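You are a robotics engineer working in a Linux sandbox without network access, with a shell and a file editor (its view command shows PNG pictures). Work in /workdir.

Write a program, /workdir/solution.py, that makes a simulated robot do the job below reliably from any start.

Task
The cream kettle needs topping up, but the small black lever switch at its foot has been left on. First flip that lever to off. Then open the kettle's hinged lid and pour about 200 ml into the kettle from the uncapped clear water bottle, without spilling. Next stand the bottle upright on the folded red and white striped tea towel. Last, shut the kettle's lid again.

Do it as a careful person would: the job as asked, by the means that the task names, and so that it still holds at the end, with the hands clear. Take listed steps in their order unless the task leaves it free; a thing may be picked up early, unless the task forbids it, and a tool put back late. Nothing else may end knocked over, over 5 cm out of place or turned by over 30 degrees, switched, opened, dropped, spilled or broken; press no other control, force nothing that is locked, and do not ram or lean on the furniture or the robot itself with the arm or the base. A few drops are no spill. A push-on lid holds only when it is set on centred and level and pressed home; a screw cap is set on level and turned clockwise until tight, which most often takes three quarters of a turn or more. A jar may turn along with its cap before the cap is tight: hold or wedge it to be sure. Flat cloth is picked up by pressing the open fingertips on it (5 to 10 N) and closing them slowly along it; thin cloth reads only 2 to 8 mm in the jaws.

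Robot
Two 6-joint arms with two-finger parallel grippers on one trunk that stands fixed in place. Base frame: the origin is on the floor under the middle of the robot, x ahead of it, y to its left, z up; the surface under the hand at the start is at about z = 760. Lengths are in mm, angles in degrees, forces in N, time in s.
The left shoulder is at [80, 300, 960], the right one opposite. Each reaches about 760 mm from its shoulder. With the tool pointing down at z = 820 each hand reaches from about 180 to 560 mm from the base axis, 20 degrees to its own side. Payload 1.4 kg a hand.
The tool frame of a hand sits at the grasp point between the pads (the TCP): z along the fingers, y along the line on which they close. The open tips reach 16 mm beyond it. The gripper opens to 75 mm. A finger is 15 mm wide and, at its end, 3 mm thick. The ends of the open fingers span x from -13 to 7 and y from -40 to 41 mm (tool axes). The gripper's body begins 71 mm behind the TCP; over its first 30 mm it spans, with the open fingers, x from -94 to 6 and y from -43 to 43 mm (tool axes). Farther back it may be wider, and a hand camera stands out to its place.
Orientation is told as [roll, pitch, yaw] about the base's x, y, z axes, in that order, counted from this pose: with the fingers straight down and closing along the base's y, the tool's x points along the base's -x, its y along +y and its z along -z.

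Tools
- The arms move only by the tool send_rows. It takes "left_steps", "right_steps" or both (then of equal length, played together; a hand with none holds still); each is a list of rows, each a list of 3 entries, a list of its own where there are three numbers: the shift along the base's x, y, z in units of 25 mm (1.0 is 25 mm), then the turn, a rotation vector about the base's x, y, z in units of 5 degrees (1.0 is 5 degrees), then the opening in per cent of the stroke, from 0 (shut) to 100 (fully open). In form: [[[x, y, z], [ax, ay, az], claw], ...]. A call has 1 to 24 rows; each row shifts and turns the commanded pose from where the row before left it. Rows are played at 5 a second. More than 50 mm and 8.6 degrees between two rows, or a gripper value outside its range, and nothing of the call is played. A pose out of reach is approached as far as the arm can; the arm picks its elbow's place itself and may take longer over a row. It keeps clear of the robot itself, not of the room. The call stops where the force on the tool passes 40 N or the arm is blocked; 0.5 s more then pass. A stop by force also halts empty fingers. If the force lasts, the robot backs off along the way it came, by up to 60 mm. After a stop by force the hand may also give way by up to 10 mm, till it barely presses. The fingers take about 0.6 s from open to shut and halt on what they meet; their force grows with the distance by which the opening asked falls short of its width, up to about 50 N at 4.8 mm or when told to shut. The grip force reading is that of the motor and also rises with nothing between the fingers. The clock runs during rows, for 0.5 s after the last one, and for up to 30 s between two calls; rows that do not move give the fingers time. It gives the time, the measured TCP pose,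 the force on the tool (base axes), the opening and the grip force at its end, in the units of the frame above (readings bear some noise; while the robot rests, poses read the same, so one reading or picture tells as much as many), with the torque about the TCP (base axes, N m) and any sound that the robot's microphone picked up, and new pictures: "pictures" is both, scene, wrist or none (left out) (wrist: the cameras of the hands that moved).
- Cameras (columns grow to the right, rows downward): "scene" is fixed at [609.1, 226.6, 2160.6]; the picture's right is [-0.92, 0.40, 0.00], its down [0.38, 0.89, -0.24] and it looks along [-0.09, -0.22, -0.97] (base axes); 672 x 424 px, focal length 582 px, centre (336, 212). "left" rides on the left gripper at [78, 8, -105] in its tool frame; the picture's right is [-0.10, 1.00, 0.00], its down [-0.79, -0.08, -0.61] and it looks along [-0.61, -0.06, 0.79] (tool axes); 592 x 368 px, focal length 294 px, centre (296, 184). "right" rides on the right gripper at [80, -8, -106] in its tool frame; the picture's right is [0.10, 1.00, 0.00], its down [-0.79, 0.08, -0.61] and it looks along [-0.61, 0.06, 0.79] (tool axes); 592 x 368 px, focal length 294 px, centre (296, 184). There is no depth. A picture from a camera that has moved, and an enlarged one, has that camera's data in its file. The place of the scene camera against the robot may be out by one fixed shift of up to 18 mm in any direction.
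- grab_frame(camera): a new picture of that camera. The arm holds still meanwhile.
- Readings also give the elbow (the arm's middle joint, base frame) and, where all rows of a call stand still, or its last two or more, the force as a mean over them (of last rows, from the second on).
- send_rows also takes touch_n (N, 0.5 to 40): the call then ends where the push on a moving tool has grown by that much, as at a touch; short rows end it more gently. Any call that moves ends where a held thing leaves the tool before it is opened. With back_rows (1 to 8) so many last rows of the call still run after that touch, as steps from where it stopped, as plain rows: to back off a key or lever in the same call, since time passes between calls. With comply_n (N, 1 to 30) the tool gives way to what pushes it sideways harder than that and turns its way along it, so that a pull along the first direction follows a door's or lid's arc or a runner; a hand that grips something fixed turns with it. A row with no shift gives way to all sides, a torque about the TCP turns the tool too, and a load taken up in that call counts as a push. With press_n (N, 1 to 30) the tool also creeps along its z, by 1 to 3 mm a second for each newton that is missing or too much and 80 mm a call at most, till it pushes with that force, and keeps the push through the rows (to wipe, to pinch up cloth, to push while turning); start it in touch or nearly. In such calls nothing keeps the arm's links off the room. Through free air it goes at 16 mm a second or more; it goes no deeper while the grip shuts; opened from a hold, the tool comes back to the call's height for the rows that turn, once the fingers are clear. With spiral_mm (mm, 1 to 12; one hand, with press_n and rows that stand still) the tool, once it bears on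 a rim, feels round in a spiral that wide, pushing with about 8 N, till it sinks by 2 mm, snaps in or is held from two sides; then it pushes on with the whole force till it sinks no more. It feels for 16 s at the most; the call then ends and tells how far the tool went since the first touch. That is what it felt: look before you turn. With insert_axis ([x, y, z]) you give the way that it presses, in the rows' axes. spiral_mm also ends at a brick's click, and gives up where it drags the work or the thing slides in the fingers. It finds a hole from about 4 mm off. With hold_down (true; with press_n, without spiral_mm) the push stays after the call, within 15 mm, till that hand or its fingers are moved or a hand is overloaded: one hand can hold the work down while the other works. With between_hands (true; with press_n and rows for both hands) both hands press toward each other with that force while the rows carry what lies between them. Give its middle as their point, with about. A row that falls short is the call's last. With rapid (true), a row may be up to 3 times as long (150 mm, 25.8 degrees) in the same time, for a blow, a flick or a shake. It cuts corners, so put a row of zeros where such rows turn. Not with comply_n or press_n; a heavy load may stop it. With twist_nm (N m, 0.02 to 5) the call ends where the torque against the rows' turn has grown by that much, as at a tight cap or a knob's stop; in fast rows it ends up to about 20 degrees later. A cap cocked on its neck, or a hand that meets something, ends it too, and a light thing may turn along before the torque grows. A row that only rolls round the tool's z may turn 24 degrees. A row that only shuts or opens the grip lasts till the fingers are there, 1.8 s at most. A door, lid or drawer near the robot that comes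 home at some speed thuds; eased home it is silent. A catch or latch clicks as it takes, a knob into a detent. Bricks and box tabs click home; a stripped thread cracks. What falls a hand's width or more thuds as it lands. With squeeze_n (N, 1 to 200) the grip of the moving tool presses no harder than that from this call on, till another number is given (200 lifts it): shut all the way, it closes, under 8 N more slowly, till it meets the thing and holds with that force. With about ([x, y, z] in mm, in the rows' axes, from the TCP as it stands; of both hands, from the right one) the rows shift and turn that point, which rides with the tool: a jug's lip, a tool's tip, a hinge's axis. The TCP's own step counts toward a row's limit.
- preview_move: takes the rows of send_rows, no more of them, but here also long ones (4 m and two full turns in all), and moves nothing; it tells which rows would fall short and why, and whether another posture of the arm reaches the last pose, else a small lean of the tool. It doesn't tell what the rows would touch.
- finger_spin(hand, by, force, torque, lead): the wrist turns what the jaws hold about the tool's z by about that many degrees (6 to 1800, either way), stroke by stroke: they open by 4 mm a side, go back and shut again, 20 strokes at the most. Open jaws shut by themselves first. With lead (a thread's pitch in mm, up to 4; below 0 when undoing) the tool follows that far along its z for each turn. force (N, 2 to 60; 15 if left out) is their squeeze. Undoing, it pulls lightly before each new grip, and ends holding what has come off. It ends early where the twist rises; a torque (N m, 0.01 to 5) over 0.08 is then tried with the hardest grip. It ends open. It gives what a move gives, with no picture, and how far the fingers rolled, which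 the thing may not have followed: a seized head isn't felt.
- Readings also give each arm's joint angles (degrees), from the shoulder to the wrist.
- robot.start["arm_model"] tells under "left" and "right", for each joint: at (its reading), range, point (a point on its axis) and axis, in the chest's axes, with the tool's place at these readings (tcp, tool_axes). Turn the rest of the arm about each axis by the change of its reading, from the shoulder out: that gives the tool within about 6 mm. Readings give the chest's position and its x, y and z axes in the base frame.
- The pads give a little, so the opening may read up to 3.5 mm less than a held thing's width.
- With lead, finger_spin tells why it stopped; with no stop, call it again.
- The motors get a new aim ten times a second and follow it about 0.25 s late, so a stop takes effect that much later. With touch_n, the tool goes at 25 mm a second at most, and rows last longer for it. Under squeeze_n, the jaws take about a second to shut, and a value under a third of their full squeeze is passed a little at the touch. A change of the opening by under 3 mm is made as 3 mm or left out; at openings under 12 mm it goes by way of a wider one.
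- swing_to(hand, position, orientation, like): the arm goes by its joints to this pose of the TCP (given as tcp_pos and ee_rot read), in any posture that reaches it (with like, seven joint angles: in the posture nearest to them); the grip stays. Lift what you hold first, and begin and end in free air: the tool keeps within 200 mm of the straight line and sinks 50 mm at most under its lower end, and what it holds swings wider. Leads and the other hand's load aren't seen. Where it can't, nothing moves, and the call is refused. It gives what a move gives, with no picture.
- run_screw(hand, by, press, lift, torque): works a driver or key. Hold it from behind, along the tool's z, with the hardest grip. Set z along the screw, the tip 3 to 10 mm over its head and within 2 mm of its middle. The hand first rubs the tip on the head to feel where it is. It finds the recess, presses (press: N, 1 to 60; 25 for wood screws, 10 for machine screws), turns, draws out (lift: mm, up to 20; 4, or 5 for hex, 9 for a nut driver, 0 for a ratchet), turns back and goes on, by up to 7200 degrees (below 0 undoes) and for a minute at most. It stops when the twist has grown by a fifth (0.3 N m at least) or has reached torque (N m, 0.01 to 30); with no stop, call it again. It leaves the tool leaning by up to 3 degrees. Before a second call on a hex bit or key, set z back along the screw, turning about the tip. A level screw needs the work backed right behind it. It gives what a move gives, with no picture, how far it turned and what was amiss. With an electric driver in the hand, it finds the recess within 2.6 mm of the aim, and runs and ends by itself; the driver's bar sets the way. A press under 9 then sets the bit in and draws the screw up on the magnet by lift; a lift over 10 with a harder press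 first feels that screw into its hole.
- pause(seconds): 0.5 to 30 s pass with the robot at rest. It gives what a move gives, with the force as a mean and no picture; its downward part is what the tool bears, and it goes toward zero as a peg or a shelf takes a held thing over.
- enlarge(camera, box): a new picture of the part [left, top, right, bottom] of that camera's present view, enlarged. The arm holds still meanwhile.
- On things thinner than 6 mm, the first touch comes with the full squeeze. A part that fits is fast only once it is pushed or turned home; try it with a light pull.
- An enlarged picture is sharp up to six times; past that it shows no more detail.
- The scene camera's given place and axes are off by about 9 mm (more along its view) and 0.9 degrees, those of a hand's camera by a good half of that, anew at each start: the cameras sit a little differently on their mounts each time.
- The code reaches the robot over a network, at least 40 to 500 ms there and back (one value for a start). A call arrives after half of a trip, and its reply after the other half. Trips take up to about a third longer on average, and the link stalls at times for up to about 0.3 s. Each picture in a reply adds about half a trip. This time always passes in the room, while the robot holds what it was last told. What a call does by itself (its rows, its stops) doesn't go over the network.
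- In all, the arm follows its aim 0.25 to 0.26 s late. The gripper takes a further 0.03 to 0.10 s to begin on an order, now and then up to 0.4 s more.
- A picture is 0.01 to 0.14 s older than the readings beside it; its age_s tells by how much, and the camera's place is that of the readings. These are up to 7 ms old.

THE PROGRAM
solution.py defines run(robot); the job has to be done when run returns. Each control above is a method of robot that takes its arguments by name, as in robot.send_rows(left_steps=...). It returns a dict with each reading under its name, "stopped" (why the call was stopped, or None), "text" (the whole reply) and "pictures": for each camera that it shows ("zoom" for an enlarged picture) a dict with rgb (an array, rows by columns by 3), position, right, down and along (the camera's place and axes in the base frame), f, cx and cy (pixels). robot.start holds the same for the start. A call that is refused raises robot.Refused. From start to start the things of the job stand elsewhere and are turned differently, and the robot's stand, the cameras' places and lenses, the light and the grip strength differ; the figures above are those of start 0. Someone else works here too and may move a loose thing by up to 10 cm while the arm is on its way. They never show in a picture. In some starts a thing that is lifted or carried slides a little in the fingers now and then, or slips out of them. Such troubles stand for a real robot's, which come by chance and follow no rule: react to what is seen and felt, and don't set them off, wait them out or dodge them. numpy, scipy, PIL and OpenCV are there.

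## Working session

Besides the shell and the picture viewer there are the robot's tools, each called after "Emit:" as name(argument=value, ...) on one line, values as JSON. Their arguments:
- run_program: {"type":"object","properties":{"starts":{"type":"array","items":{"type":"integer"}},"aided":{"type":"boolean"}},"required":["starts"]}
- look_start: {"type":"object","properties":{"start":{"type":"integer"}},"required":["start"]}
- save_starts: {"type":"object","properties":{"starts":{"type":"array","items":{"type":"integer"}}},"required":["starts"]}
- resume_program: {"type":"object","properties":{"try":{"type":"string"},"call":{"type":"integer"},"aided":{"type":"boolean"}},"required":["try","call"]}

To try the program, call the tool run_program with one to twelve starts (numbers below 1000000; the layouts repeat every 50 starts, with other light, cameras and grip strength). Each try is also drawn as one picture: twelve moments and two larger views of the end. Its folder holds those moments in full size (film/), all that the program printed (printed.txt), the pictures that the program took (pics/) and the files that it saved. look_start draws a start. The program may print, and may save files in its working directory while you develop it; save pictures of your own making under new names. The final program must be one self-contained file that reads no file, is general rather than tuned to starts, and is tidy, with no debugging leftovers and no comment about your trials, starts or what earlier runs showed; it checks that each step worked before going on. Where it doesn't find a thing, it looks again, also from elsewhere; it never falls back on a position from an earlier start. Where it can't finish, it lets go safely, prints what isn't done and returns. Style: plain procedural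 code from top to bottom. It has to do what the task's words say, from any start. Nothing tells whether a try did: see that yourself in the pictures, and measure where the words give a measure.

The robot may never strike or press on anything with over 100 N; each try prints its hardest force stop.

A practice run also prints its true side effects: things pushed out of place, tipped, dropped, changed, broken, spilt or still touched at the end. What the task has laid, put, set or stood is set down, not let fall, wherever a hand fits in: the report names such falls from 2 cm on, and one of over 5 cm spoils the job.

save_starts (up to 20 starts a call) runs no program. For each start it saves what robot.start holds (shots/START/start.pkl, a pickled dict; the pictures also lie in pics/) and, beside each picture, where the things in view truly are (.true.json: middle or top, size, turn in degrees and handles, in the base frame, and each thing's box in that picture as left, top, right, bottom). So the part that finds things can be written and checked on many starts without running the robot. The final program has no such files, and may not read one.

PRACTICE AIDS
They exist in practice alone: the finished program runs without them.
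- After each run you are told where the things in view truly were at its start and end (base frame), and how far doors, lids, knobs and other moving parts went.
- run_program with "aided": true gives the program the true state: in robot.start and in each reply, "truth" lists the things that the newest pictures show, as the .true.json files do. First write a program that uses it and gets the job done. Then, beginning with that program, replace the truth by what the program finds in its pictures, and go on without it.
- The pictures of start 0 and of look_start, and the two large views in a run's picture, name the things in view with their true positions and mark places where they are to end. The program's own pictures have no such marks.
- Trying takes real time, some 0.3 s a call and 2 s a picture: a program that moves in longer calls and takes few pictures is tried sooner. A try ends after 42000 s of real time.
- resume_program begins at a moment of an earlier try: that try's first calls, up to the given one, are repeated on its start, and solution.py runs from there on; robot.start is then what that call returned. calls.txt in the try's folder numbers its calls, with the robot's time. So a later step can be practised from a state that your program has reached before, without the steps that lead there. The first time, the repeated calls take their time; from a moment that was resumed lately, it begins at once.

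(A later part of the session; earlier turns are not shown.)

```bash
cd /workdir/dev; cat parts/c_see.py parts/c_things.py
```

```text
# ---------------------------------------------------------------- pictures

def camera_at(arm, tool):
    return chained(tool, (arm["mount"][0], arm["mount"][1] @ turn_by(arm["skew"])))


def pixels(view, camera, points):
    p = within(camera, points)
    return view["centre"] + view["f"] * p[..., :2] / np.maximum(p[..., 2:], 1.0)


def sample(image, uv):
    """Interpolated values at pixel places of any shape."""
    flat = np.clip(uv, -9, 2000).astype(np.float32).reshape(-1, 2) - 0.5
    grid = np.vstack([flat, np.zeros((-len(flat) % 1024, 2), np.float32)]).reshape(-1, 1024, 2)
    found = cv2.remap(image, grid, None, cv2.INTER_LINEAR, borderMode=cv2.BORDER_REPLICATE)
    return found.reshape(grid.size // 2, -1)[:len(flat)].reshape(uv.shape[:-1] + image.shape[2:])


def soft(x):
    return (1 / (1 + np.exp(-np.clip(x, -30, 30)))).astype(np.float32)


def finger_outline(side, gap):
    shape = np.array([(6, 0, 16), (-7, 0, 16), (-21, 0, 2), (-50, 0, -30), (-70, 0, -58), (6, 30, -66),
                      (6, 19, -36), (6, 9.5, -14), (6, 6.3, -1), (6, 3.2, 15)])
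    return (shape + [0, gap / 2, 0]) * [1, side, 1]


def free_of_hand(arm, view):
    """1 where the picture shows the room, 0 on the hand itself and along the picture's border."""
    wide = arm["gap"] / 2 + 30
    body = [(6, -wide, -59), (6, wide, -59), (-94, wide + 30, -100), (-94, -wide - 30, -100)]
    mask = np.ones(view["rgb"].shape[:2], np.uint8)
    for part in (finger_outline(1, arm["gap"]), finger_outline(-1, arm["gap"]), body):
        corners = np.round(pixels(view, arm["mount"], part)).astype(np.int32)
        cv2.fillConvexPoly(mask, cv2.convexHull(corners), 0)
    free = (cv2.distanceTransform(mask, cv2.DIST_L2, 3) > view["f"] / 50).astype(np.float32)
    free[:2] = free[-2:] = free[:, :2] = free[:, -2:] = 0
    return free


def new_view(arm, picture):
    """A picture with the joint readings that go with it and its maps of dark and cream."""
    rgb = picture["rgb"].astype(np.float32)
    view = dict(rgb=rgb, f=picture["f"], centre=np.array([picture["cx"], picture["cy"]], float),
                read=arm["read"] + arm["slack"], camera=camera_at(arm, tool_now(arm)))
    view["free"] = free_of_hand(arm, view)
    smooth = np.log(cv2.GaussianBlur(rgb, (0, 0), 1.0) + 8)
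    light = cv2.GaussianBlur(rgb.mean(2), (0, 0), 0.6)
    bright = np.percentile(light, 85)
    tones = smooth[..., :2] - smooth[..., 1:]
    if arm["tint"] is None:
        arm["tint"] = np.median(tones[light > bright], axis=0)
    view["red"], view["yellow"] = np.moveaxis(tones - arm["tint"], 2, 0)
    view["light"] = light / bright
    view["dark"] = soft((0.42 - view["light"]) / 0.04)
    view["cream"] = (soft((view["yellow"] - 0.05) / 0.012) * soft((0.17 - view["yellow"]) / 0.015)
                     * (1 - view["dark"]))
    return view


def look(job, arm):
    picture = job["robot"].grab_frame(camera=arm["hand"])["pictures"][arm["hand"]]
    if arm["gap"] > STROKE - 1:
        arm["brightest"] = np.maximum(arm["brightest"], picture["rgb"].max(2))
    arm["lens"] = dict(f=picture["f"], centre=np.array([picture["cx"], picture["cy"]], float))
    return new_view(arm, picture)


def look_closely(job, arm, point, radius):
    """An enlarged picture of the ball about a point."""
    camera = camera_at(arm, tool_now(arm))
    size = 2 * arm["lens"]["centre"]
    half = arm["lens"]["f"] * radius / within(camera, point)[2]
    half = np.clip(half, size[1] / 12, size[1] / 2) * size / size[1]
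    middle = np.clip(pixels(arm["lens"], camera, point), half, size - half)
    box = [int(x) for x in np.r_[middle - half, middle + half]]
    return new_view(arm, job["robot"].enlarge(camera=arm["hand"], box=box)["pictures"]["zoom"])


def measure_mount(arm):
    """Place the camera on the hand by where it sees the open fingertips."""
    lens, tips, seen = arm["lens"], [], []
    for side in (-1, 1):
        tips.append([6, side * (STROKE / 2 + 2), 16])
        expected = pixels(lens, arm["mount"], tips[-1])
        outline = pixels(lens, arm["mount"], finger_outline(side, STROKE)) - expected + [14, 9]
        pattern = np.full((36 * 8, 28 * 8), 255, np.uint8)
        cv2.fillPoly(pattern, [np.round(outline * 8 - 0.5).astype(np.int32)], 0)
        pattern = cv2.resize(pattern, (28, 36), interpolation=cv2.INTER_AREA).astype(np.float32)
        left, top = np.round(expected - [54, 41]).astype(int)
        window = arm["brightest"][top:top + 100, left:left + 108].astype(np.float32)
        window = np.minimum(window, np.float32(2.6 * np.percentile(window, 8) + 10))
        match = cv2.matchTemplate(window, cv2.GaussianBlur(pattern, (0, 0), 0.7), cv2.TM_CCOEFF_NORMED)
        row, column = np.add(np.unravel_index(match[1:-1, 1:-1].argmax(), match[1:-1, 1:-1].shape), 1)
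        if match[row, column] < 0.8:
            return
        peak = [0.5 * (a - c) / min(a - 2 * b + c, -1e-6)
                for a, b, c in (match[row, column - 1:column + 2], match[row - 1:row + 2, column])]
        seen.append(np.add([left + column + 14, top + row + 9], peak))
    axes = arm["mount"][1]
    place = least_squares(lambda p: (pixels(lens, (p, axes), tips) - seen).ravel(), arm["mount"][0]).x
    arm["mount"] = place, axes


def pose_seeing(arm, eye, target, roll=0.0):
    """The tool pose with the camera at eye and the target in the clear part of its picture."""
    sight = target - eye
    axes = pointing(bearing(sight), bearing([length(sight[:2]), -sight[2]]), roll) @ ry(27)
    return eye - axes @ arm["mount"][0], axes


# ---------------------------------------------------------------- finding the kettle

def kettle_radius(height):
    return 78.6 - 0.1053 * (height - 32.4)


def kettle_outline(eye):
    """Edge points seen from eye, their tangents, the way out of the cream or the base, their kinds.

    Kinds: 0 cream to dark, 1 cream to anything, 2 dark to anything.
    """
    parts = []

    def add(radius, height, angles, upright, outward, kind, facing, wanted=True):
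        points = circle(radius, height, angles)
        out = unit(points * [1, 1, 0])
        around, rising = np.cross(UP, out), UP - 0.1053 * out
        normal = outward * (around if upright else UP)
        if upright and kind == 1:
            normal = out
        shown = wanted & (((out + 0.1 * UP) * unit(eye - points)).sum(1) > facing)
        parts.append(np.c_[points, rising if upright else around, normal + 0 * points,
                           np.full(len(points), kind)][shown])

    a = np.arange(0, 360, 4.0)
    off_handle, off_lever = abs(a - 180), abs(a - LEVER_BEARING)
    add(78.6, 32.4, a, False, -1, 0, 0.25, (off_handle > 25) & (off_lever > 9))
    add(60.1, 208, a, False, 1, 1, 0.25, (off_handle > 25) & (off_handle < 125))
    add(89.5, 0.5, a, False, -1, 2, 0.2, (off_handle > 25) & (off_lever > 22))
    z = np.arange(42, 186, 6.0)
    half = np.degrees(np.arccos(np.clip(kettle_radius(eye[2]) / length(eye[:2]), -1, 1)))
    for angle in (bearing(eye) - half, bearing(eye) + half):
        add(kettle_radius(z), z, angle, True, 1, 1, -1, abs(angle % 360 - 180) > 22)
    z = np.arange(56, 150, 7.0)
    add(kettle_radius(z), z, 67.9 + (z - 100) / 1000, True, 1, 0, 0.35)
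    add(kettle_radius(z), z, 87.9 - (z - 100) / 1000, True, -1, 0, 0.35)
    add(kettle_radius(49.8), 49.8, np.linspace(72, 84, 4), False, 1, 0, 0.35)
    add(kettle_radius(159.9), 159.9, np.linspace(72, 84, 4), False, -1, 0, 0.35)
    table = np.vstack(parts)
    return table[:, :3], table[:, 3:6], table[:, 6:9], table[:, 9]


def kettle_edges(view, camera, reach):
    """Match the outline to edges within reach pixels; camera is in the kettle's frame."""
    points, tangents, outward, kinds = kettle_outline(camera[0])
    uv = pixels(view, camera, points)
    along = unit(pixels(view, camera, points + tangents) - uv)
    across = np.c_[-along[:, 1], along[:, 0]]
    across *= np.sign(((pixels(view, camera, points + outward) - uv) * across).sum(1))[:, None]
    steps = np.arange(-reach - 6, reach + 6.1, 0.5)
    grid = (uv[:, None, None] + steps[:, None, None] * across[:, None, None]
            + np.array([[-1.2], [0], [1.2]]) * along[:, None, None])
    cream, dark, colour = (sample(view[name], grid).mean(2) for name in ("cream", "dark", "rgb"))
    inner = np.arange(12, len(steps) - 12)

    def mean(profile, first, last):
        total = np.cumsum(profile, 1)
        return (total[:, inner + last] - total[:, inner + first - 1]) / (last - first + 1)

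    cream_ends = mean(cream, -8, -1) - mean(cream, 1, 8)
    dark_begins = mean(dark, 1, 4) - mean(dark, -8, -1) + 0.3
    score = np.choose(kinds.astype(int)[:, None],
                      [np.minimum(cream_ends, dark_begins), cream_ends, mean(dark, -8, -1) - mean(dark, 1, 8)])
    best = np.argmax(score - 0.25 * (steps[inner] / reach) ** 2, 1)[:, None]
    rows = np.arange(len(points))[:, None]
    strip = colour[rows, inner[best] + np.arange(-8, 9)]
    slope = length(strip[:, 2:] - strip[:, :-2])
    near = np.argmax((slope * np.exp(-np.arange(-7, 8) ** 2 / 32))[:, 2:-2], 1)[:, None] + np.arange(5)
    weight = np.maximum(slope[rows, near] - 0.5 * slope[rows, near].max(1, keepdims=True), 1e-9)
    offset = steps[inner[best]][:, 0] + 0.5 * np.average(near - 7, axis=1, weights=weight)
    hits = uv + offset[:, None] * across
    good = (score[rows, best][:, 0] > 0.4) & (sample(view["free"], hits) > 0.5)
    return (points[good], hits[good], across[good]), (sample(view["free"], uv) > 0.5).sum()


def edge_errors(view, camera, edges):
    points, hits, across = edges
    return ((pixels(view, camera, points) - hits) * across).sum(1)


def robust(errors, scale):
    return np.sign(errors) * np.sqrt(np.log1p((errors / scale) ** 2))


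def fit_kettle(view, guess, tilt, height):
    """The kettle's pose that fits the picture, or None; tilt and height say how free those are."""
    def pose(x):
        return guess[0] + x[:3], turn_by(x[3:]) @ guess[1]

    def camera(x):
        return chained(inverted(pose(x)), view["camera"])

    def residuals(x):
        return np.r_[robust(edge_errors(view, camera(x), edges), max(0.5, reach / 5)),
                     x / [30, 30, height, tilt, tilt, 4]]

    x = np.zeros(6)
    for reach in (20, 12, 8, 4, 3):
        edges, shown = kettle_edges(view, camera(x), reach)
        if len(edges[0]) < 20:
            return None
        x = least_squares(residuals, x, max_nfev=15).x
    close = abs(edge_errors(view, camera(x), edges)) < 1
    view["edges"] = tuple(part[close] for part in edges)
    view["share"] = close.sum() / max(shown, 1)
    return pose(x) if close.sum() >= 40 and view["share"] > 0.6 else None


def search_kettle(view, tilt):
    """The best place and heading for a cream cone on a black base anywhere on the table."""
    marks = np.array([(kettle_radius(z), a, z, 0) for z in (42, 80, 120, 160, 198)
                      for a in (-62, -35, -12, 12, 35, 62)]
                     + [(r, a, z, 1) for r, z in ((89, 12), (80, 27)) for a in range(-60, 61, 24)]
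                     + [(35, -80, 220, 1), (35, 80, 220, 1), (45, 0, 218, 1), (0, 0, 223, 1)]
                     + [(kettle_radius(z) + 13, a, z, 2) for z in (55, 90, 125, 160) for a in (-85, 85)])
    maps = cv2.GaussianBlur(np.dstack([view["cream"], view["dark"], view["free"]]), (0, 0), 1.5)
    eye = view["camera"][0]

    def best_of(feet, rolls):
        angles = marks[:, 1] + bearing((eye - feet).T)[:, None]
        points = feet[:, None] + circle(marks[:, 0], marks[:, 2], angles)
        found = []
        for roll in rolls:
            cream, dark, free = np.moveaxis(sample(maps, pixels(view, (eye, view["camera"][1] @ rz(roll)),
                                                                points)), 2, 0)
            score = sum((value * free)[:, marks[:, 3] == kind].mean(1) for kind, value in
                        enumerate([cream - 0.4, 0.8 * (dark - 0.4), 0.6 * (0.3 - cream)]))
            found.append((score.max(), roll, feet[score.argmax()]))
        return max(found, key=lambda entry: entry[0])

    def lattice(*axes):
        return np.stack(np.meshgrid(*axes), -1).reshape(-1, 3).astype(float)

    heights = TABLE + 8 * tilt * np.array([-1, -0.5, 0, 0.5, 1])
    _, roll, foot = best_of(lattice(np.arange(280, 900, 16), np.arange(-650, 651, 16), heights), (-tilt, 0, tilt))
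    near = np.arange(-18, 19, 6)
    _, roll, foot = best_of(foot + lattice(near, near, near), roll + tilt * np.array([-0.5, 0, 0.5]))
    camera = eye, view["camera"][1] @ rz(roll)

    z = np.arange(58, 156, 12.0)
    marks = np.array([(kettle_radius(h), a, h, 1) for h in z for a in (72, 79, 86)]
                     + [(kettle_radius(h) + 3, 180, h, 1) for h in (50, 55, 60, 190, 195, 200)]
                     + [(80, LEVER_BEARING, 36, 1), (84, LEVER_BEARING, 38, 1)]
                     + [(kettle_radius(h), a, h, -1.3) for h in z for a in (61, 97)])
    headings = np.arange(0, 360, 3.0)
    points = circle(marks[:, 0], marks[:, 2], marks[:, 1] + headings[:, None])
    facing = np.clip(4 * ((unit(points * [1, 1, 0]) + 0.1 * UP) * unit(eye - foot - points)).sum(2) - 0.8, 0, 1)
    uv = pixels(view, camera, foot + points)
    score = (1 - sample(view["cream"], uv) - 0.2 * (marks[:, 3] > 0)) * sample(view["free"], uv) * facing
    pose = foot, rz(headings[(score @ marks[:, 3]).argmax()])
    return chained(view["camera"], chained(inverted(camera), pose))


def silhouette(job, view, points):
    """1 inside the outline of a convex part of the kettle."""
    corners = np.round(16 * pixels(view, view["camera"], placed(job["kettle"], points)) - 8).astype(np.int32)
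    return cv2.fillConvexPoly(np.zeros(view["dark"].shape, np.uint8), cv2.convexHull(corners), 1, shift=4)


def angle_shown(job, view, parts_at, angles, behind):
    """The angle at which a black moving thing best covers what is dark, away from what lies behind it."""
    evidence = (view["dark"] - 0.5) * view["free"] * (1 - silhouette(job, view, behind))
    return max(angles, key=lambda angle: (evidence * np.max([silhouette(job, view, part)
                                                             for part in parts_at(angle)], 0)).sum())


def upright(pose):
    return pose[0], rz(bearing(pose[1][:, 0]))


def calibrate(job):
    """Fit the joints' misreadings and the kettle's place to all pictures of it that agree."""
    arms = [arm for arm in job["arms"].values() if arm["views"]]
    foot, heading = job["kettle"][0], bearing(job["kettle"][1][:, 0])
    spread = np.r_[1.2, 2, 2, 2.5, 2.5, 4, 1e-3, 0.08, 0.1, 0.3, 0.3, 0.3, 0.4, 0.4, 0.4, 1.5, 1, 2.5]

    def errors(x):
        job["kettle"] = np.array([x[0], x[1], TABLE + x[2]]), rz(x[3])
        found = []
        for arm, own in zip(arms, x[4:].reshape(len(arms), -1) * spread):
            arm.update(offsets=own[:6], flex=own[6:12], skew=own[12:15], tcp=WRIST_TO_TCP + own[15:])
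            for view in arm["views"]:
                view["camera"] = camera_at(arm, forward(arm, view["read"] + own[:6] + own[6:12] * view["weight"]))
                found.append(edge_errors(view, chained(inverted(job["kettle"]), view["camera"]), view["edges"]))
        return found

    for arm in arms:
        for view in arm["views"]:
            view["weight"] = weight_torques(arm, view["read"])
    start = np.r_[foot[:2], 0, heading, np.zeros(len(spread) * len(arms))]
    x = least_squares(lambda x: np.r_[np.concatenate(errors(x)) / 3, x[2] / 1.5, x[4:]], start, x_scale="jac").x
    misfits = [np.sqrt(np.mean(e ** 2)) for e in errors(x)]
    if max(misfits) > 1.5 and len(misfits) > 3:
        worst = [view for arm in arms for view in arm["views"]][int(np.argmax(misfits))]
        for arm in arms:
            arm["views"] = [view for view in arm["views"] if view is not worst]
        calibrate(job)



# ---------------------------------------------------------------- finding the bottle and the towel

def bottle_marks(eye, blur):
    """Pairs of points on and beside the neck ring, the label's stripes and its sides, and their kinds."""
    around = bearing(eye) + np.linspace(-1, 1, 9) * 62
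    half = np.degrees(np.arccos(min(32 / length(eye[:2]), 1)))
    sides = bearing(eye) + np.array([-half, half])
    pairs = []

    def add(kind, on, beside):
        pairs.append(np.c_[on.reshape(-1, 3), beside.reshape(-1, 3), np.full(on.size // 3, kind)])

    add(0, circle(16, RING, around), circle(16, RING + 2 + 2 * blur, around))
    add(0, circle(16.5 - blur, RING, np.repeat(sides, 3)), circle(17 + 2 * blur, RING, np.repeat(sides, 3)))
    add(1, circle(32, 61.6 + min(blur, 2.4), around), circle(32, 61.6 - 1.5 * blur, around))
    add(1, circle(32 - blur, 64, np.repeat(sides, 3)), circle(32 + blur, 64, np.repeat(sides, 3)))
    add(2, circle(32, 111, around), circle(32, 110 - 1.5 * blur, around))
    heights = np.linspace(70, 106, 6)[:, None]
    add(3, circle(32 - blur, heights, sides), circle(32 + blur, heights, sides))
    table = np.vstack(pairs)
    return table[:, :3], table[:, 3:6], table[:, 6]


def bottle_evidence(view, places, turns, blur):
    """How well each of the four kinds of marks shows, for many poses of the bottle; and how much is in sight."""
    on, beside, kinds = bottle_marks(within((places[0], turns[0]), view["camera"][0]), blur)
    maps = np.dstack([np.clip((view["yellow"] - 0.25) / 0.5, 0, 1), np.clip(-view["yellow"] / 0.6, 0, 1),
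                      view["light"], view["free"]])
    a, b = (sample(maps, pixels(view, view["camera"], places[:, None] + points @ turns.transpose(0, 2, 1)))
            for points in (on, beside))
    step = np.choose(kinds.astype(int), [a[..., 0] - b[..., 0], a[..., 1] - b[..., 1], a[..., 1] - b[..., 1],
                                         np.minimum(abs(a[..., 2] - b[..., 2]) * 4, 1)])
    free = a[..., 3] * b[..., 3]
    return [np.stack([x[:, kinds == kind].mean(1) for kind in range(4)], 1) for x in (step * free, free)]


def fit_bottle(view, guess, spread):
    """The bottle's pose near a guess and how well its marks show; spread is for shift and turn in its frame."""
    draw, spread = np.random.default_rng(0), np.array(spread)
    pixel = length(guess[0] + 120 * UP - view["camera"][0]) / view["f"]
    middle, width = np.zeros(6), np.ones(6)
    for count, blur in ((3000, 3), (800, 2.5), (400, 2), (300, 1.7), (300, 1.5), (300, 1.5), (300, 1.5)):
        x = middle + width * np.vstack([np.zeros(6), draw.normal(size=(count, 6))])
        turns = guess[1] @ Rotation.from_rotvec(np.radians(x[:, 3:] * spread[3:])).as_matrix()
        places = placed(guess, x[:, :3] * spread[:3] + 90 * UP) - 90 * turns[:, :, 2]
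        shown, free = bottle_evidence(view, places, turns, blur * pixel)
        order = np.argsort(0.02 * (x ** 2).sum(1) - shown @ [1, 1, 0.6, 0.4])[:16]
        middle, width = x[order[0]], np.maximum(1.2 * x[order].std(0), 0.4 * width)
    best = order[0]
    return (places[best], turns[best]), shown[best] / np.maximum(free[best], 0.5)


def ray_to_level(view, uv, height):
    eye, axes = view["camera"]
    ray = axes @ np.r_[(uv - view["centre"]) / view["f"], 1]
    return eye + ray * (height - eye[2]) / ray[2]


def spot_bottle(job, arm, view):
    """The foot of a standing bottle that shows its yellow neck ring and, enlarged, its label; or None."""
    gold = ((view["yellow"] > 0.4) & (view["red"] > -0.05) & (view["free"] > 0)).astype(np.uint8)
    likely = []
    for left, top, wide, high, _ in cv2.connectedComponentsWithStats(cv2.dilate(gold, np.ones((3, 3))))[2][1:]:
        neck = ray_to_level(view, np.array([left + wide / 2, top + high / 2]), TABLE + RING)
        size = max(wide, high) * within(view["camera"], neck)[2] / view["f"]
        if 15 < size < 55 and 60 < neck[0] < 850 and abs(neck[1]) < 750:
            guess = neck - RING * UP, rz(bearing(neck - view["camera"][0]))
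            likely.append(fit_bottle(view, guess, [20, 6, 3, 0.5, 0.5, 0]))
    for pose, shown in sorted(likely, key=lambda entry: -entry[1][:3].sum())[:3]:
        if shown[0] > 0.2:
            close = look_closely(job, arm, pose[0] + 130 * UP, 100)
            pose, shown = fit_bottle(close, pose, [15, 4, 3, 0.5, 0.5, 0])
            if shown[0] > 0.2 and shown[1] > 0.25:
                return np.r_[pose[0][:2], TABLE]
    return None


def spot_towel(job, arm, view):
    """The middle of the top of the red and white towel, or None unless it shows whole."""
    cell, corner = 3.0, np.array([60, -600])
    x, y = np.meshgrid(np.arange(230), np.arange(420))
    grid = np.dstack([corner + cell * np.dstack([x, y]), np.full(x.shape, TABLE + TOWEL_TOP / 2)])
    uv = pixels(view, view["camera"], grid)
    red = (sample(view["red"], uv) > 0.65) & (sample(view["yellow"], uv) < 0.3) & (sample(view["free"], uv) > 0.5)
    red = cv2.medianBlur(red.astype(np.uint8), 3)
    count, labels = cv2.connectedComponents(cv2.dilate(red, np.ones((13, 13))))
    for label in range(1, count):
        cells = np.argwhere((labels == label) & (red > 0))[:, ::-1].astype(np.float32)
        middle, sides, _ = cv2.minAreaRect(cells)
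        if 130 < cell * min(sides) and cell * max(sides) < 200 and len(cells) > 0.2 * sides[0] * sides[1]:
            return np.r_[corner + cell * np.array(middle), TABLE + TOWEL_TOP]
    return None
```

```bash
cd /workdir/dev; cat parts/d_room.py parts/e_lever.py parts/f_lid.py
```

```text
# ---------------------------------------------------------------- keeping clear

PARKED = np.array([0.0, -15, 95, 80, 0, 0])
BOTTLE_SHAPE = [(31, 3), (32, 40), (32, 90), (32, 135), (24, 158), (18, 175), (17, 195), (13, 213)]
BOTTLE_POINTS = np.vstack([circle(r, z, np.arange(0, 360, 30)) for r, z in BOTTLE_SHAPE])
FINGER_POINTS = np.array([(6, 3, 16), (-7, 3, 16), (6, 8, -5), (-26, 8, -5), (6, 14, -25), (-44, 14, -25),
                          (6, 30, -62), (-25, 30, -62), (-50, 30, -62), (-72, 30, -62), (-94, 30, -62)])
BODY_POINTS = np.array(list(itertools.product((6, -44, -94), (-43, 0, 43), (-62, -100)))
                       + list(itertools.product((61, 97), (-26, 26), (-124, -88))) + [(40, 0, -108)]
                       + [(-9, 0, -130), (-79, 0, -130), (-44, 35, -130), (-44, -35, -130)])


def arm_points(arm, q, gap, tips=True, hold=None):
    """Balls that cover the held bottle, the hand and, as the last six, the arm: middles and radii."""
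    tool, (shoulder, elbow, wrist, palm) = links(arm, q)
    finger = FINGER_POINTS[0 if tips else 4:] + [0, gap / 2, 0]
    held = BOTTLE_POINTS[:0] if hold is None else placed(hold, BOTTLE_POINTS)
    hand = placed(tool, np.vstack([held, finger, finger * [1, -1, 1], BODY_POINTS]))
    limbs = [palm, wrist, elbow, (2 * wrist + elbow) / 3, (wrist + 2 * elbow) / 3, (shoulder + elbow) / 2]
    return np.vstack([hand, limbs]), np.r_[np.zeros(len(hand)), 38, 38, 45, 35, 35, 35]


def outside(*excess):
    """Distance from a box or a drum, given the excess over each of its half sizes."""
    excess = np.array(excess)
    return np.linalg.norm(np.maximum(excess, 0), axis=0) + np.minimum(excess.max(0), 0)


def lid_frame(angle):
    """What the lid's swing does to the kettle's frame."""
    return HINGE - ry(-angle) @ HINGE, ry(-angle)


def distance_to_kettle(job, points):
    local = within(job["kettle"], points)
    x, y, z = local.T
    r = np.hypot(x, y)
    u, v, w = within(lid_frame(job["lid"]), local).T
    return np.min([outside(r - kettle_radius(z), z - RIM), outside(r - 90, z - 24),
                   outside(np.hypot(x - 55, y) - 25, abs(z - 200) - 13),
                   outside(abs(x + 100) - 42, abs(y) - 13, abs(z - 125) - 85),
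                   outside(np.hypot(u, v) - 62, abs(w - 218) - 7),
                   length(np.c_[u, v, w] - KNOB) - 12,
                   length(local - circle(112, 32, LEVER_BEARING)) - 20], 0)


def clearance(job, arm, q, gap=None, tips=True):
    """The least distance of the arm, and of the bottle that it holds, from all else.

    Other things may stand anywhere on the table but round the things of the job, so the hand
    comes low only there, and only once it is known where the bottle is.
    """
    points, radii = arm_points(arm, q, arm["opening"] if gap is None else gap, tips, arm["hold"])
    x, y, z = points.T
    gaps = [outside(abs(x - 47) - 123, abs(y) - 430, abs(z - 828) - 28)]
    room = [z - TABLE - 200]
    if job["kettle"] is not None:
        gaps.append(distance_to_kettle(job, points))
    if job["bottle"] is not None:
        places = [job["kettle"][0], job["bottle"]] + ([] if job["towel"] is None else [job["towel"]])
        room += [radius - length((points - place)[:, :2]) for place, radius in zip(places, (310, 250, 250))]
        if all(each["hold"] is None for each in (arm, other_arm(job, arm))):
            u, v, w = (points - job["bottle"]).T
            gaps += [outside(np.hypot(u, v) - 32, w - 150), outside(np.hypot(u, v) - 18, w - 213)]
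    theirs, sizes = other_arm(job, arm)["resting"]
    bare = 0 if arm["hold"] is None else len(BOTTLE_POINTS)
    return min((np.min(gaps, 0) - radii).min(), np.max(room, 0)[:-6].min(), (z - radii)[bare:].min() - TABLE - 12,
               (length(points[:, None] - theirs) - radii[:, None] - sizes).min() - 25)


def other_arm(job, arm):
    return job["arms"]["left" if arm["hand"] == "right" else "right"]


def joint_line(start, end):
    count = 1 + int(abs(end - start).max() / 4)
    return [start + t * (end - start) for t in np.linspace(0, 1, count + 1)[1:]]


def route(job, arm, start, goal):
    """A clear way between two postures, drawing the arm up and in where it has to; or None."""
    def drawn_in(q, share):
        return q + share * (PARKED - q) * [0, 1, 1, 1, 0, 0]

    wanted = min(35, clearance(job, arm, start) - 4, clearance(job, arm, goal) - 4)
    for first, second in sorted(itertools.product((0, 0.3, 0.6, 1), repeat=2), key=sum):
        stops = [start, drawn_in(start, first), drawn_in(goal, second), goal]
        legs = [joint_line(a, b) for a, b in zip(stops, stops[1:]) if abs(a - b).max() > 0]
        if all(clearance(job, arm, q) > wanted for leg in legs for q in leg):
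            return legs
    return None


def travel(job, arm, goal):
    legs = route(job, arm, joints_now(arm), goal)
    if legs is None:
        raise Unfinished("no clear way for the %s arm" % arm["hand"])
    for leg in legs:
        if follow(job, arm, leg):
            raise Unfinished("the %s arm was stopped on its way" % arm["hand"])


def park(job, arm):
    travel(job, arm, PARKED + [12 * arm["side"], 0, 0, 0, 0, 0])


# ---------------------------------------------------------------- looking round

def spot_kettle(job, view, doubt):
    """The kettle's pose as this picture shows it, given a doubt in degrees about the camera's."""
    pose = None if job["kettle"] is None else fit_kettle(view, job["kettle"], doubt, 8 * doubt)
    if pose is None or view["share"] < 0.8:
        pose = fit_kettle(view, search_kettle(view, doubt), doubt, 8 * doubt)
    return pose


def viewpoints(job, arm, target, nearest, farthest):
    """Postures clear of everything that have the target in view from between two distances."""
    found = []
    for out, swing, height, roll in itertools.product((130, 210, 290, 370, 450, 530), range(-60, 61, 15),
                                                      (900, 980, 1060, 1150, 1240), (-70, 0, 70)):
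        eye = np.r_[arm["root"][:2], 0] + circle(out, height, swing)
        if nearest < length(eye - target) < farthest and eye[0] > 150 and abs(eye[1]) < 430:
            q = inverse(arm, pose_seeing(arm, eye, target, roll))
            if leeway(q) > 6 and clearance(job, arm, q, STROKE) > 45:
                found.append(q)
    return found


def unlike(postures, others):
    """How far each posture is from the nearest of the others."""
    return length((np.array(postures)[:, None] - others) * [1, 1, 1, 1, 1, 0.5]).min(1)


def tour(job, arm, postures, count):
    """Go to the first few postures that are unlike each other, and yield a picture from each."""
    visited = []
    for q in postures:
        fresh = not visited or unlike([q], visited)[0] > 25
        if len(visited) < count and fresh and route(job, arm, joints_now(arm), q) is not None:
            visited.append(q)
            travel(job, arm, q)
            yield look(job, arm)


def study_kettle(job, arm, count, nearest, farthest):
    """Look at the kettle from unlike postures, to learn its place and how the joints misread."""
    choices = viewpoints(job, arm, placed(job["kettle"], [0, 0, 110]), nearest, farthest)
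    used = [view["read"] for view in arm["views"]] or [PARKED]
    for _ in range(count + 4):
        if len(arm["views"]) >= count or not choices:
            break
        used.append(choices.pop(int(np.argmax(unlike(choices, used)))))
        for view in tour(job, arm, used[-1:], 1):
            if spot_kettle(job, view, 5 if len(arm["views"]) < 3 else 2) is not None:
                arm["views"].append(view)
                measure_mount(arm)
                calibrate(job)
    park(job, arm)


def find_kettle(job):
    for swing, bend in ((-25, 65), (15, 65), (-50, 70), (-25, 85), (15, 85), (45, 75)):
        for arm in job["arms"].values():
            travel(job, arm, np.array([swing * arm["side"], -5, 90, bend, 0, 0]))
            view = look(job, arm)
            pose = spot_kettle(job, view, 5)
            if pose is not None:
                job["kettle"] = upright(pose)
                arm["views"].append(view)
                calibrate(job)
                return arm
            park(job, arm)
    raise Unfinished("the kettle was not found")


def find(job, name):
    """Search for the bottle or the towel with the free hands, first where it was last seen."""
    spot, height, slope = (spot_bottle, 130, 25) if name == "bottle" else (spot_towel, 0, 70)
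    places = [(400, 0), (350, 300), (350, -300), (600, 150), (600, -150), (180, 520), (180, -520)]
    for place in ([] if job[name] is None else [job[name][:2]]) + places:
        target = np.r_[place, TABLE + height]
        options = []
        for arm in job["arms"].values():
            def misfit(q):
                eye = camera_at(arm, forward(arm, q))[0] - target
                return abs(bearing([length(eye[:2]), eye[2]]) - slope) + abs(length(eye) - 400) / 10 + abs(q[5]) / 5

            if arm["hold"] is None:
                postures = sorted((q for q in viewpoints(job, arm, target, 300, 650)
                                   if arm_points(arm, q, STROKE)[0][:-6, 2].min() > TABLE + 240), key=misfit)
                options += [(misfit(q), arm, postures) for q in postures[:1]]
        for _, arm, postures in sorted(options, key=lambda option: option[0]):
            found = next((seen for view in tour(job, arm, postures, 2)
                          if (seen := spot(job, arm, view)) is not None), None)
            if found is not None:
                job[name] = found
            park(job, arm)
            if found is not None:
                return
    raise Unfinished("the %s was not found" % name)


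def survey(job):
    arms = list(job["arms"].values())
    for arm in arms:
        if glide(job, arm, shifted(tool_now(arm), 125 * UP), 40):
            raise Unfinished("the %s arm cannot rise" % arm["hand"])
        park(job, arm)
    finder = find_kettle(job)
    for arm in sorted(arms, key=lambda arm: arm is not finder):
        study_kettle(job, arm, 6, 330, 750)
    find(job, "bottle")
    find(job, "towel")
    for arm in arms:
        study_kettle(job, arm, 14, 250, 520)


def sight_kettle(job, arm, near):
    """Refresh the kettle's pose with this hand, from a posture like the one given."""
    for _ in range(3):
        postures = viewpoints(job, arm, placed(job["kettle"], [0, 0, 110]), 250, 480)
        for view in tour(job, arm, sorted(postures, key=lambda q: unlike([q], [near])[0]), 4):
            pose = spot_kettle(job, view, 0.3)
            if pose is not None:
                moved = length(pose[0] - job["kettle"][0])
                job["kettle"] = pose
                if moved < 15:
                    return
                break
    raise Unfinished("the %s hand cannot see the kettle" % arm["hand"])


# ---------------------------------------------------------------- the lever

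def hook_pose(job, style, back=0.0, height=12.0):
    """The tool with its lower fingertip under the lever's paddle, or drawn back from there."""
    askew, pitch, roll = style
    axes = pointing(LEVER_BEARING + 180 - askew, pitch, roll)
    tip = circle(114, height, LEVER_BEARING) - back * unit(axes[:, 2] * [1, 1, 0])
    return chained(job["kettle"], (tip - axes @ [-0.5, -np.sign(roll) * HOOK_GAP / 2, 16], axes))


def plan_hook(job):
    """The arm and the way of holding its hand that reach the lever best."""
    best = -np.inf, None
    for arm, style in itertools.product(job["arms"].values(),
                                        itertools.product(range(0, 61, 10), (33,), (90, -90))):
        path = [inverse(arm, hook_pose(job, style, *place)) for place in ((45, 60), (25, 20), (0, 12), (0, 35))]
        joints = min(map(leeway, path))
        if joints > 2:
            room = min(clearance(job, arm, q, HOOK_GAP, tips=False) for q in path)
            score = min(joints, 15) + joints / 20 + min(room, 8) * 2 - abs(style[0] - 20) / 4
            best = max(best, (score, (arm, style)), key=lambda entry: entry[0])
    if best[1] is None:
        raise Unfinished("the lever is out of reach")
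    return best[1]


def lever_angle(job, arm):
    """How far the lever is pressed down, as this hand sees it."""
    paddle = np.array(list(itertools.product((24, 57), (-13, 13), (-3.5, 3.5))))
    view = look_closely(job, arm, placed(job["kettle"], circle(110, 32, LEVER_BEARING)), 45)
    base = circle(91, np.array([[0], [33]]), np.arange(0, 360, 10)).reshape(-1, 3)
    return angle_shown(job, view, lambda angle: [(LEVER_PIVOT + paddle @ ry(angle).T) @ rz(LEVER_BEARING).T],
                       np.arange(-4, LEVER_ON + 5), base)


def pinch_lever(job, arm, style):
    """Squeeze the paddle between slanted fingertips: that turns it up without tipping the light kettle."""
    set_fingers(job, arm, HOOK_GAP)
    travel(job, arm, solved(arm, [hook_pose(job, style, 45, 60)])[0])
    if reach(job, arm, hook_pose(job, style, 25, 24), 15, 2):
        glide(job, arm, hook_pose(job, style), 8, push=NO_PUSH)
        glide(job, arm, hook_pose(job, style), 10, push=2 * UP)
        job["clicked"] = False
        for force in (8, 22, 30, 40, 50, 200):
            if not job["clicked"]:
                set_fingers(job, arm, 0, squeeze_n=force)
        glide(job, arm, hook_pose(job, style, 0, 20), 30, push=NO_PUSH)
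        set_fingers(job, arm, HOOK_GAP, squeeze_n=200)
        glide(job, arm, hook_pose(job, style, 30, 28))
    glide(job, arm, hook_pose(job, style, 45, 60))
    set_fingers(job, arm, STROKE)


def switch_off(job):
    arm, style = plan_hook(job)
    near = inverse(arm, hook_pose(job, style, 45, 60))
    sight_kettle(job, arm, near)
    for _ in range(3):
        pinch_lever(job, arm, style)
        sight_kettle(job, arm, near)
        if lever_angle(job, arm) < LEVER_ON / 2:
            park(job, arm)
            return
    raise Unfinished("the lever stays on")


# ---------------------------------------------------------------- the lid

def knob_pose(job, heading, angle, lead=0.0, back=0.0, up=0.0):
    """The tool gripping the knob low and deep, turned ahead of the lid by lead; or drawn back from there."""
    axes = ry(-lead) @ pointing(heading, 3)
    on_lid = KNOB + up * UP + axes @ [6, 0, 6 - back], axes
    return chained(job["kettle"], chained(lid_frame(angle), on_lid))


def plan_knob(job):
    """The arm, and the heading of its hand, that follow the knob best through the lid's swing."""
    best = -np.inf, None
    for arm, size, sign in itertools.product(job["arms"].values(), range(60, 111, 5), (-1, 1)):
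        joints = min(leeway(inverse(arm, knob_pose(job, sign * size, angle, back=back)))
                     for angle, back in ((0, 55), (0, 0), (30, 0), (60, 0), (LID_OPEN, 0), (LID_OPEN, 55)))
        if joints > -2:
            score = min(joints, 12) + joints / 20 - abs(size - 78) / 4
            best = max(best, (score, (arm, sign * size)), key=lambda entry: entry[0])
    if best[1] is None:
        raise Unfinished("the lid's knob is out of reach")
    return best[1]


def lid_angle(job, arm):
    """How far the lid is open, as this hand sees it."""
    around = np.arange(0, 360, 10)
    disc = np.vstack([circle(61, 213, around), circle(58, 218, around), circle(35, 224, around)])
    disc[:, 0] = np.minimum(disc[:, 0], 48)
    knob = KNOB + np.vstack([circle(12, 0, around), circle(8, 5, around), circle(6, -12, around)])
    view = look_closely(job, arm, placed(job["kettle"], [0, 0, 250]), 100)
    angles = np.r_[-2:8:0.5, 8:LID_OPEN + 5:2]
    return angle_shown(job, view, lambda angle: [placed(lid_frame(angle), part) for part in (disc, knob)],
                       angles, circle(60, RIM, around))


def grip_knob(job, arm, heading):
    set_fingers(job, arm, KNOB_GAP)
    travel(job, arm, solved(arm, [knob_pose(job, heading, job["lid"], back=55, up=8)])[0])
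    if (reach(job, arm, knob_pose(job, heading, job["lid"], back=35, up=6), tolerance=2.5)
            and reach(job, arm, knob_pose(job, heading, job["lid"]), 8)):
        set_fingers(job, arm, 0, squeeze_n=200)
    return 15 < arm["gap"] < 28


def leave_knob(job, arm, heading):
    set_fingers(job, arm, KNOB_GAP)
    glide(job, arm, knob_pose(job, heading, job["lid"], back=5, up=5), 8)
    glide(job, arm, knob_pose(job, heading, job["lid"], back=55, up=8))
    set_fingers(job, arm, STROKE)


def knob_held_at(job, arm):
    """The lid's angle that the hand's place stands for, and how far the hand is off the knob's arc."""
    now = within(job["kettle"], placed(tool_now(arm), [-6, 0, -6]))[::2] - HINGE[::2]
    shut = (KNOB - HINGE)[::2]
    return bearing(now) - bearing(shut), length(now) - length(shut)


def swing_lid(job, arm, heading, goal, lead=0.0):
    angles = np.linspace(job["lid"], goal, 12)
    path = [knob_pose(job, heading, angle, ahead) for angle, ahead in zip(angles, np.linspace(lead, 0, 12))]
    follow(job, arm, solved(arm, path[1:]), 8, push=NO_PUSH)
    job["lid"] = np.clip(knob_held_at(job, arm)[0], 0, LID_OPEN)


def undo_catch(job, arm, heading):
    """Twist and lift the knob ever harder, leaning against the kettle's tipping, until the lid gives."""
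    before = np.array(knob_held_at(job, arm))
    for step in range(1, 9):
        push = job["kettle"][1] @ [min(0.3 + 0.4 * step, 2), 0, min(1.2 + 0.3 * step, 3)]
        glide(job, arm, knob_pose(job, heading, 0, 4 * step), 8, push=push)
        angle, astray = knob_held_at(job, arm) - before
        if arm["gap"] < 15 or astray < -15:
            break
        if angle > 4 and astray > -3:
            job["lid"] = angle
            return True
    glide(job, arm, knob_pose(job, heading, 0), 8, push=NO_PUSH)
    return False


def sight_lid(job, arm, heading):
    sight_kettle(job, arm, inverse(arm, knob_pose(job, heading, 0, back=55)))
    job["lid"] = np.clip(lid_angle(job, arm), 0, LID_OPEN)


def open_lid(job):
    arm, heading = plan_knob(job)
    sight_lid(job, arm, heading)
    for _ in range(3):
        if grip_knob(job, arm, heading) and (job["lid"] > 6 or undo_catch(job, arm, heading)):
            swing_lid(job, arm, heading, LID_OPEN + 1)
        leave_knob(job, arm, heading)
        sight_lid(job, arm, heading)
        if job["lid"] > LID_OPEN - 7:
            park(job, arm)
            return
    raise Unfinished("the lid does not stay open")


def shut_lid(job):
    arm, heading = plan_knob(job)
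    sight_lid(job, arm, heading)
    for _ in range(3):
        job["clicked"] = False
        if grip_knob(job, arm, heading):
            swing_lid(job, arm, heading, 1)
            for force in (2, 4, 7, 11, 16):
                if not job["clicked"] and arm["gap"] > 15:
                    glide(job, arm, knob_pose(job, heading, 0), 15, push=-force * UP)
            glide(job, arm, knob_pose(job, heading, 0), 15, push=NO_PUSH)
        leave_knob(job, arm, heading)
        sight_lid(job, arm, heading)
        if job["lid"] < (6 if job["clicked"] else 1):
            park(job, arm)
            return
    raise Unfinished("the lid does not latch")
```

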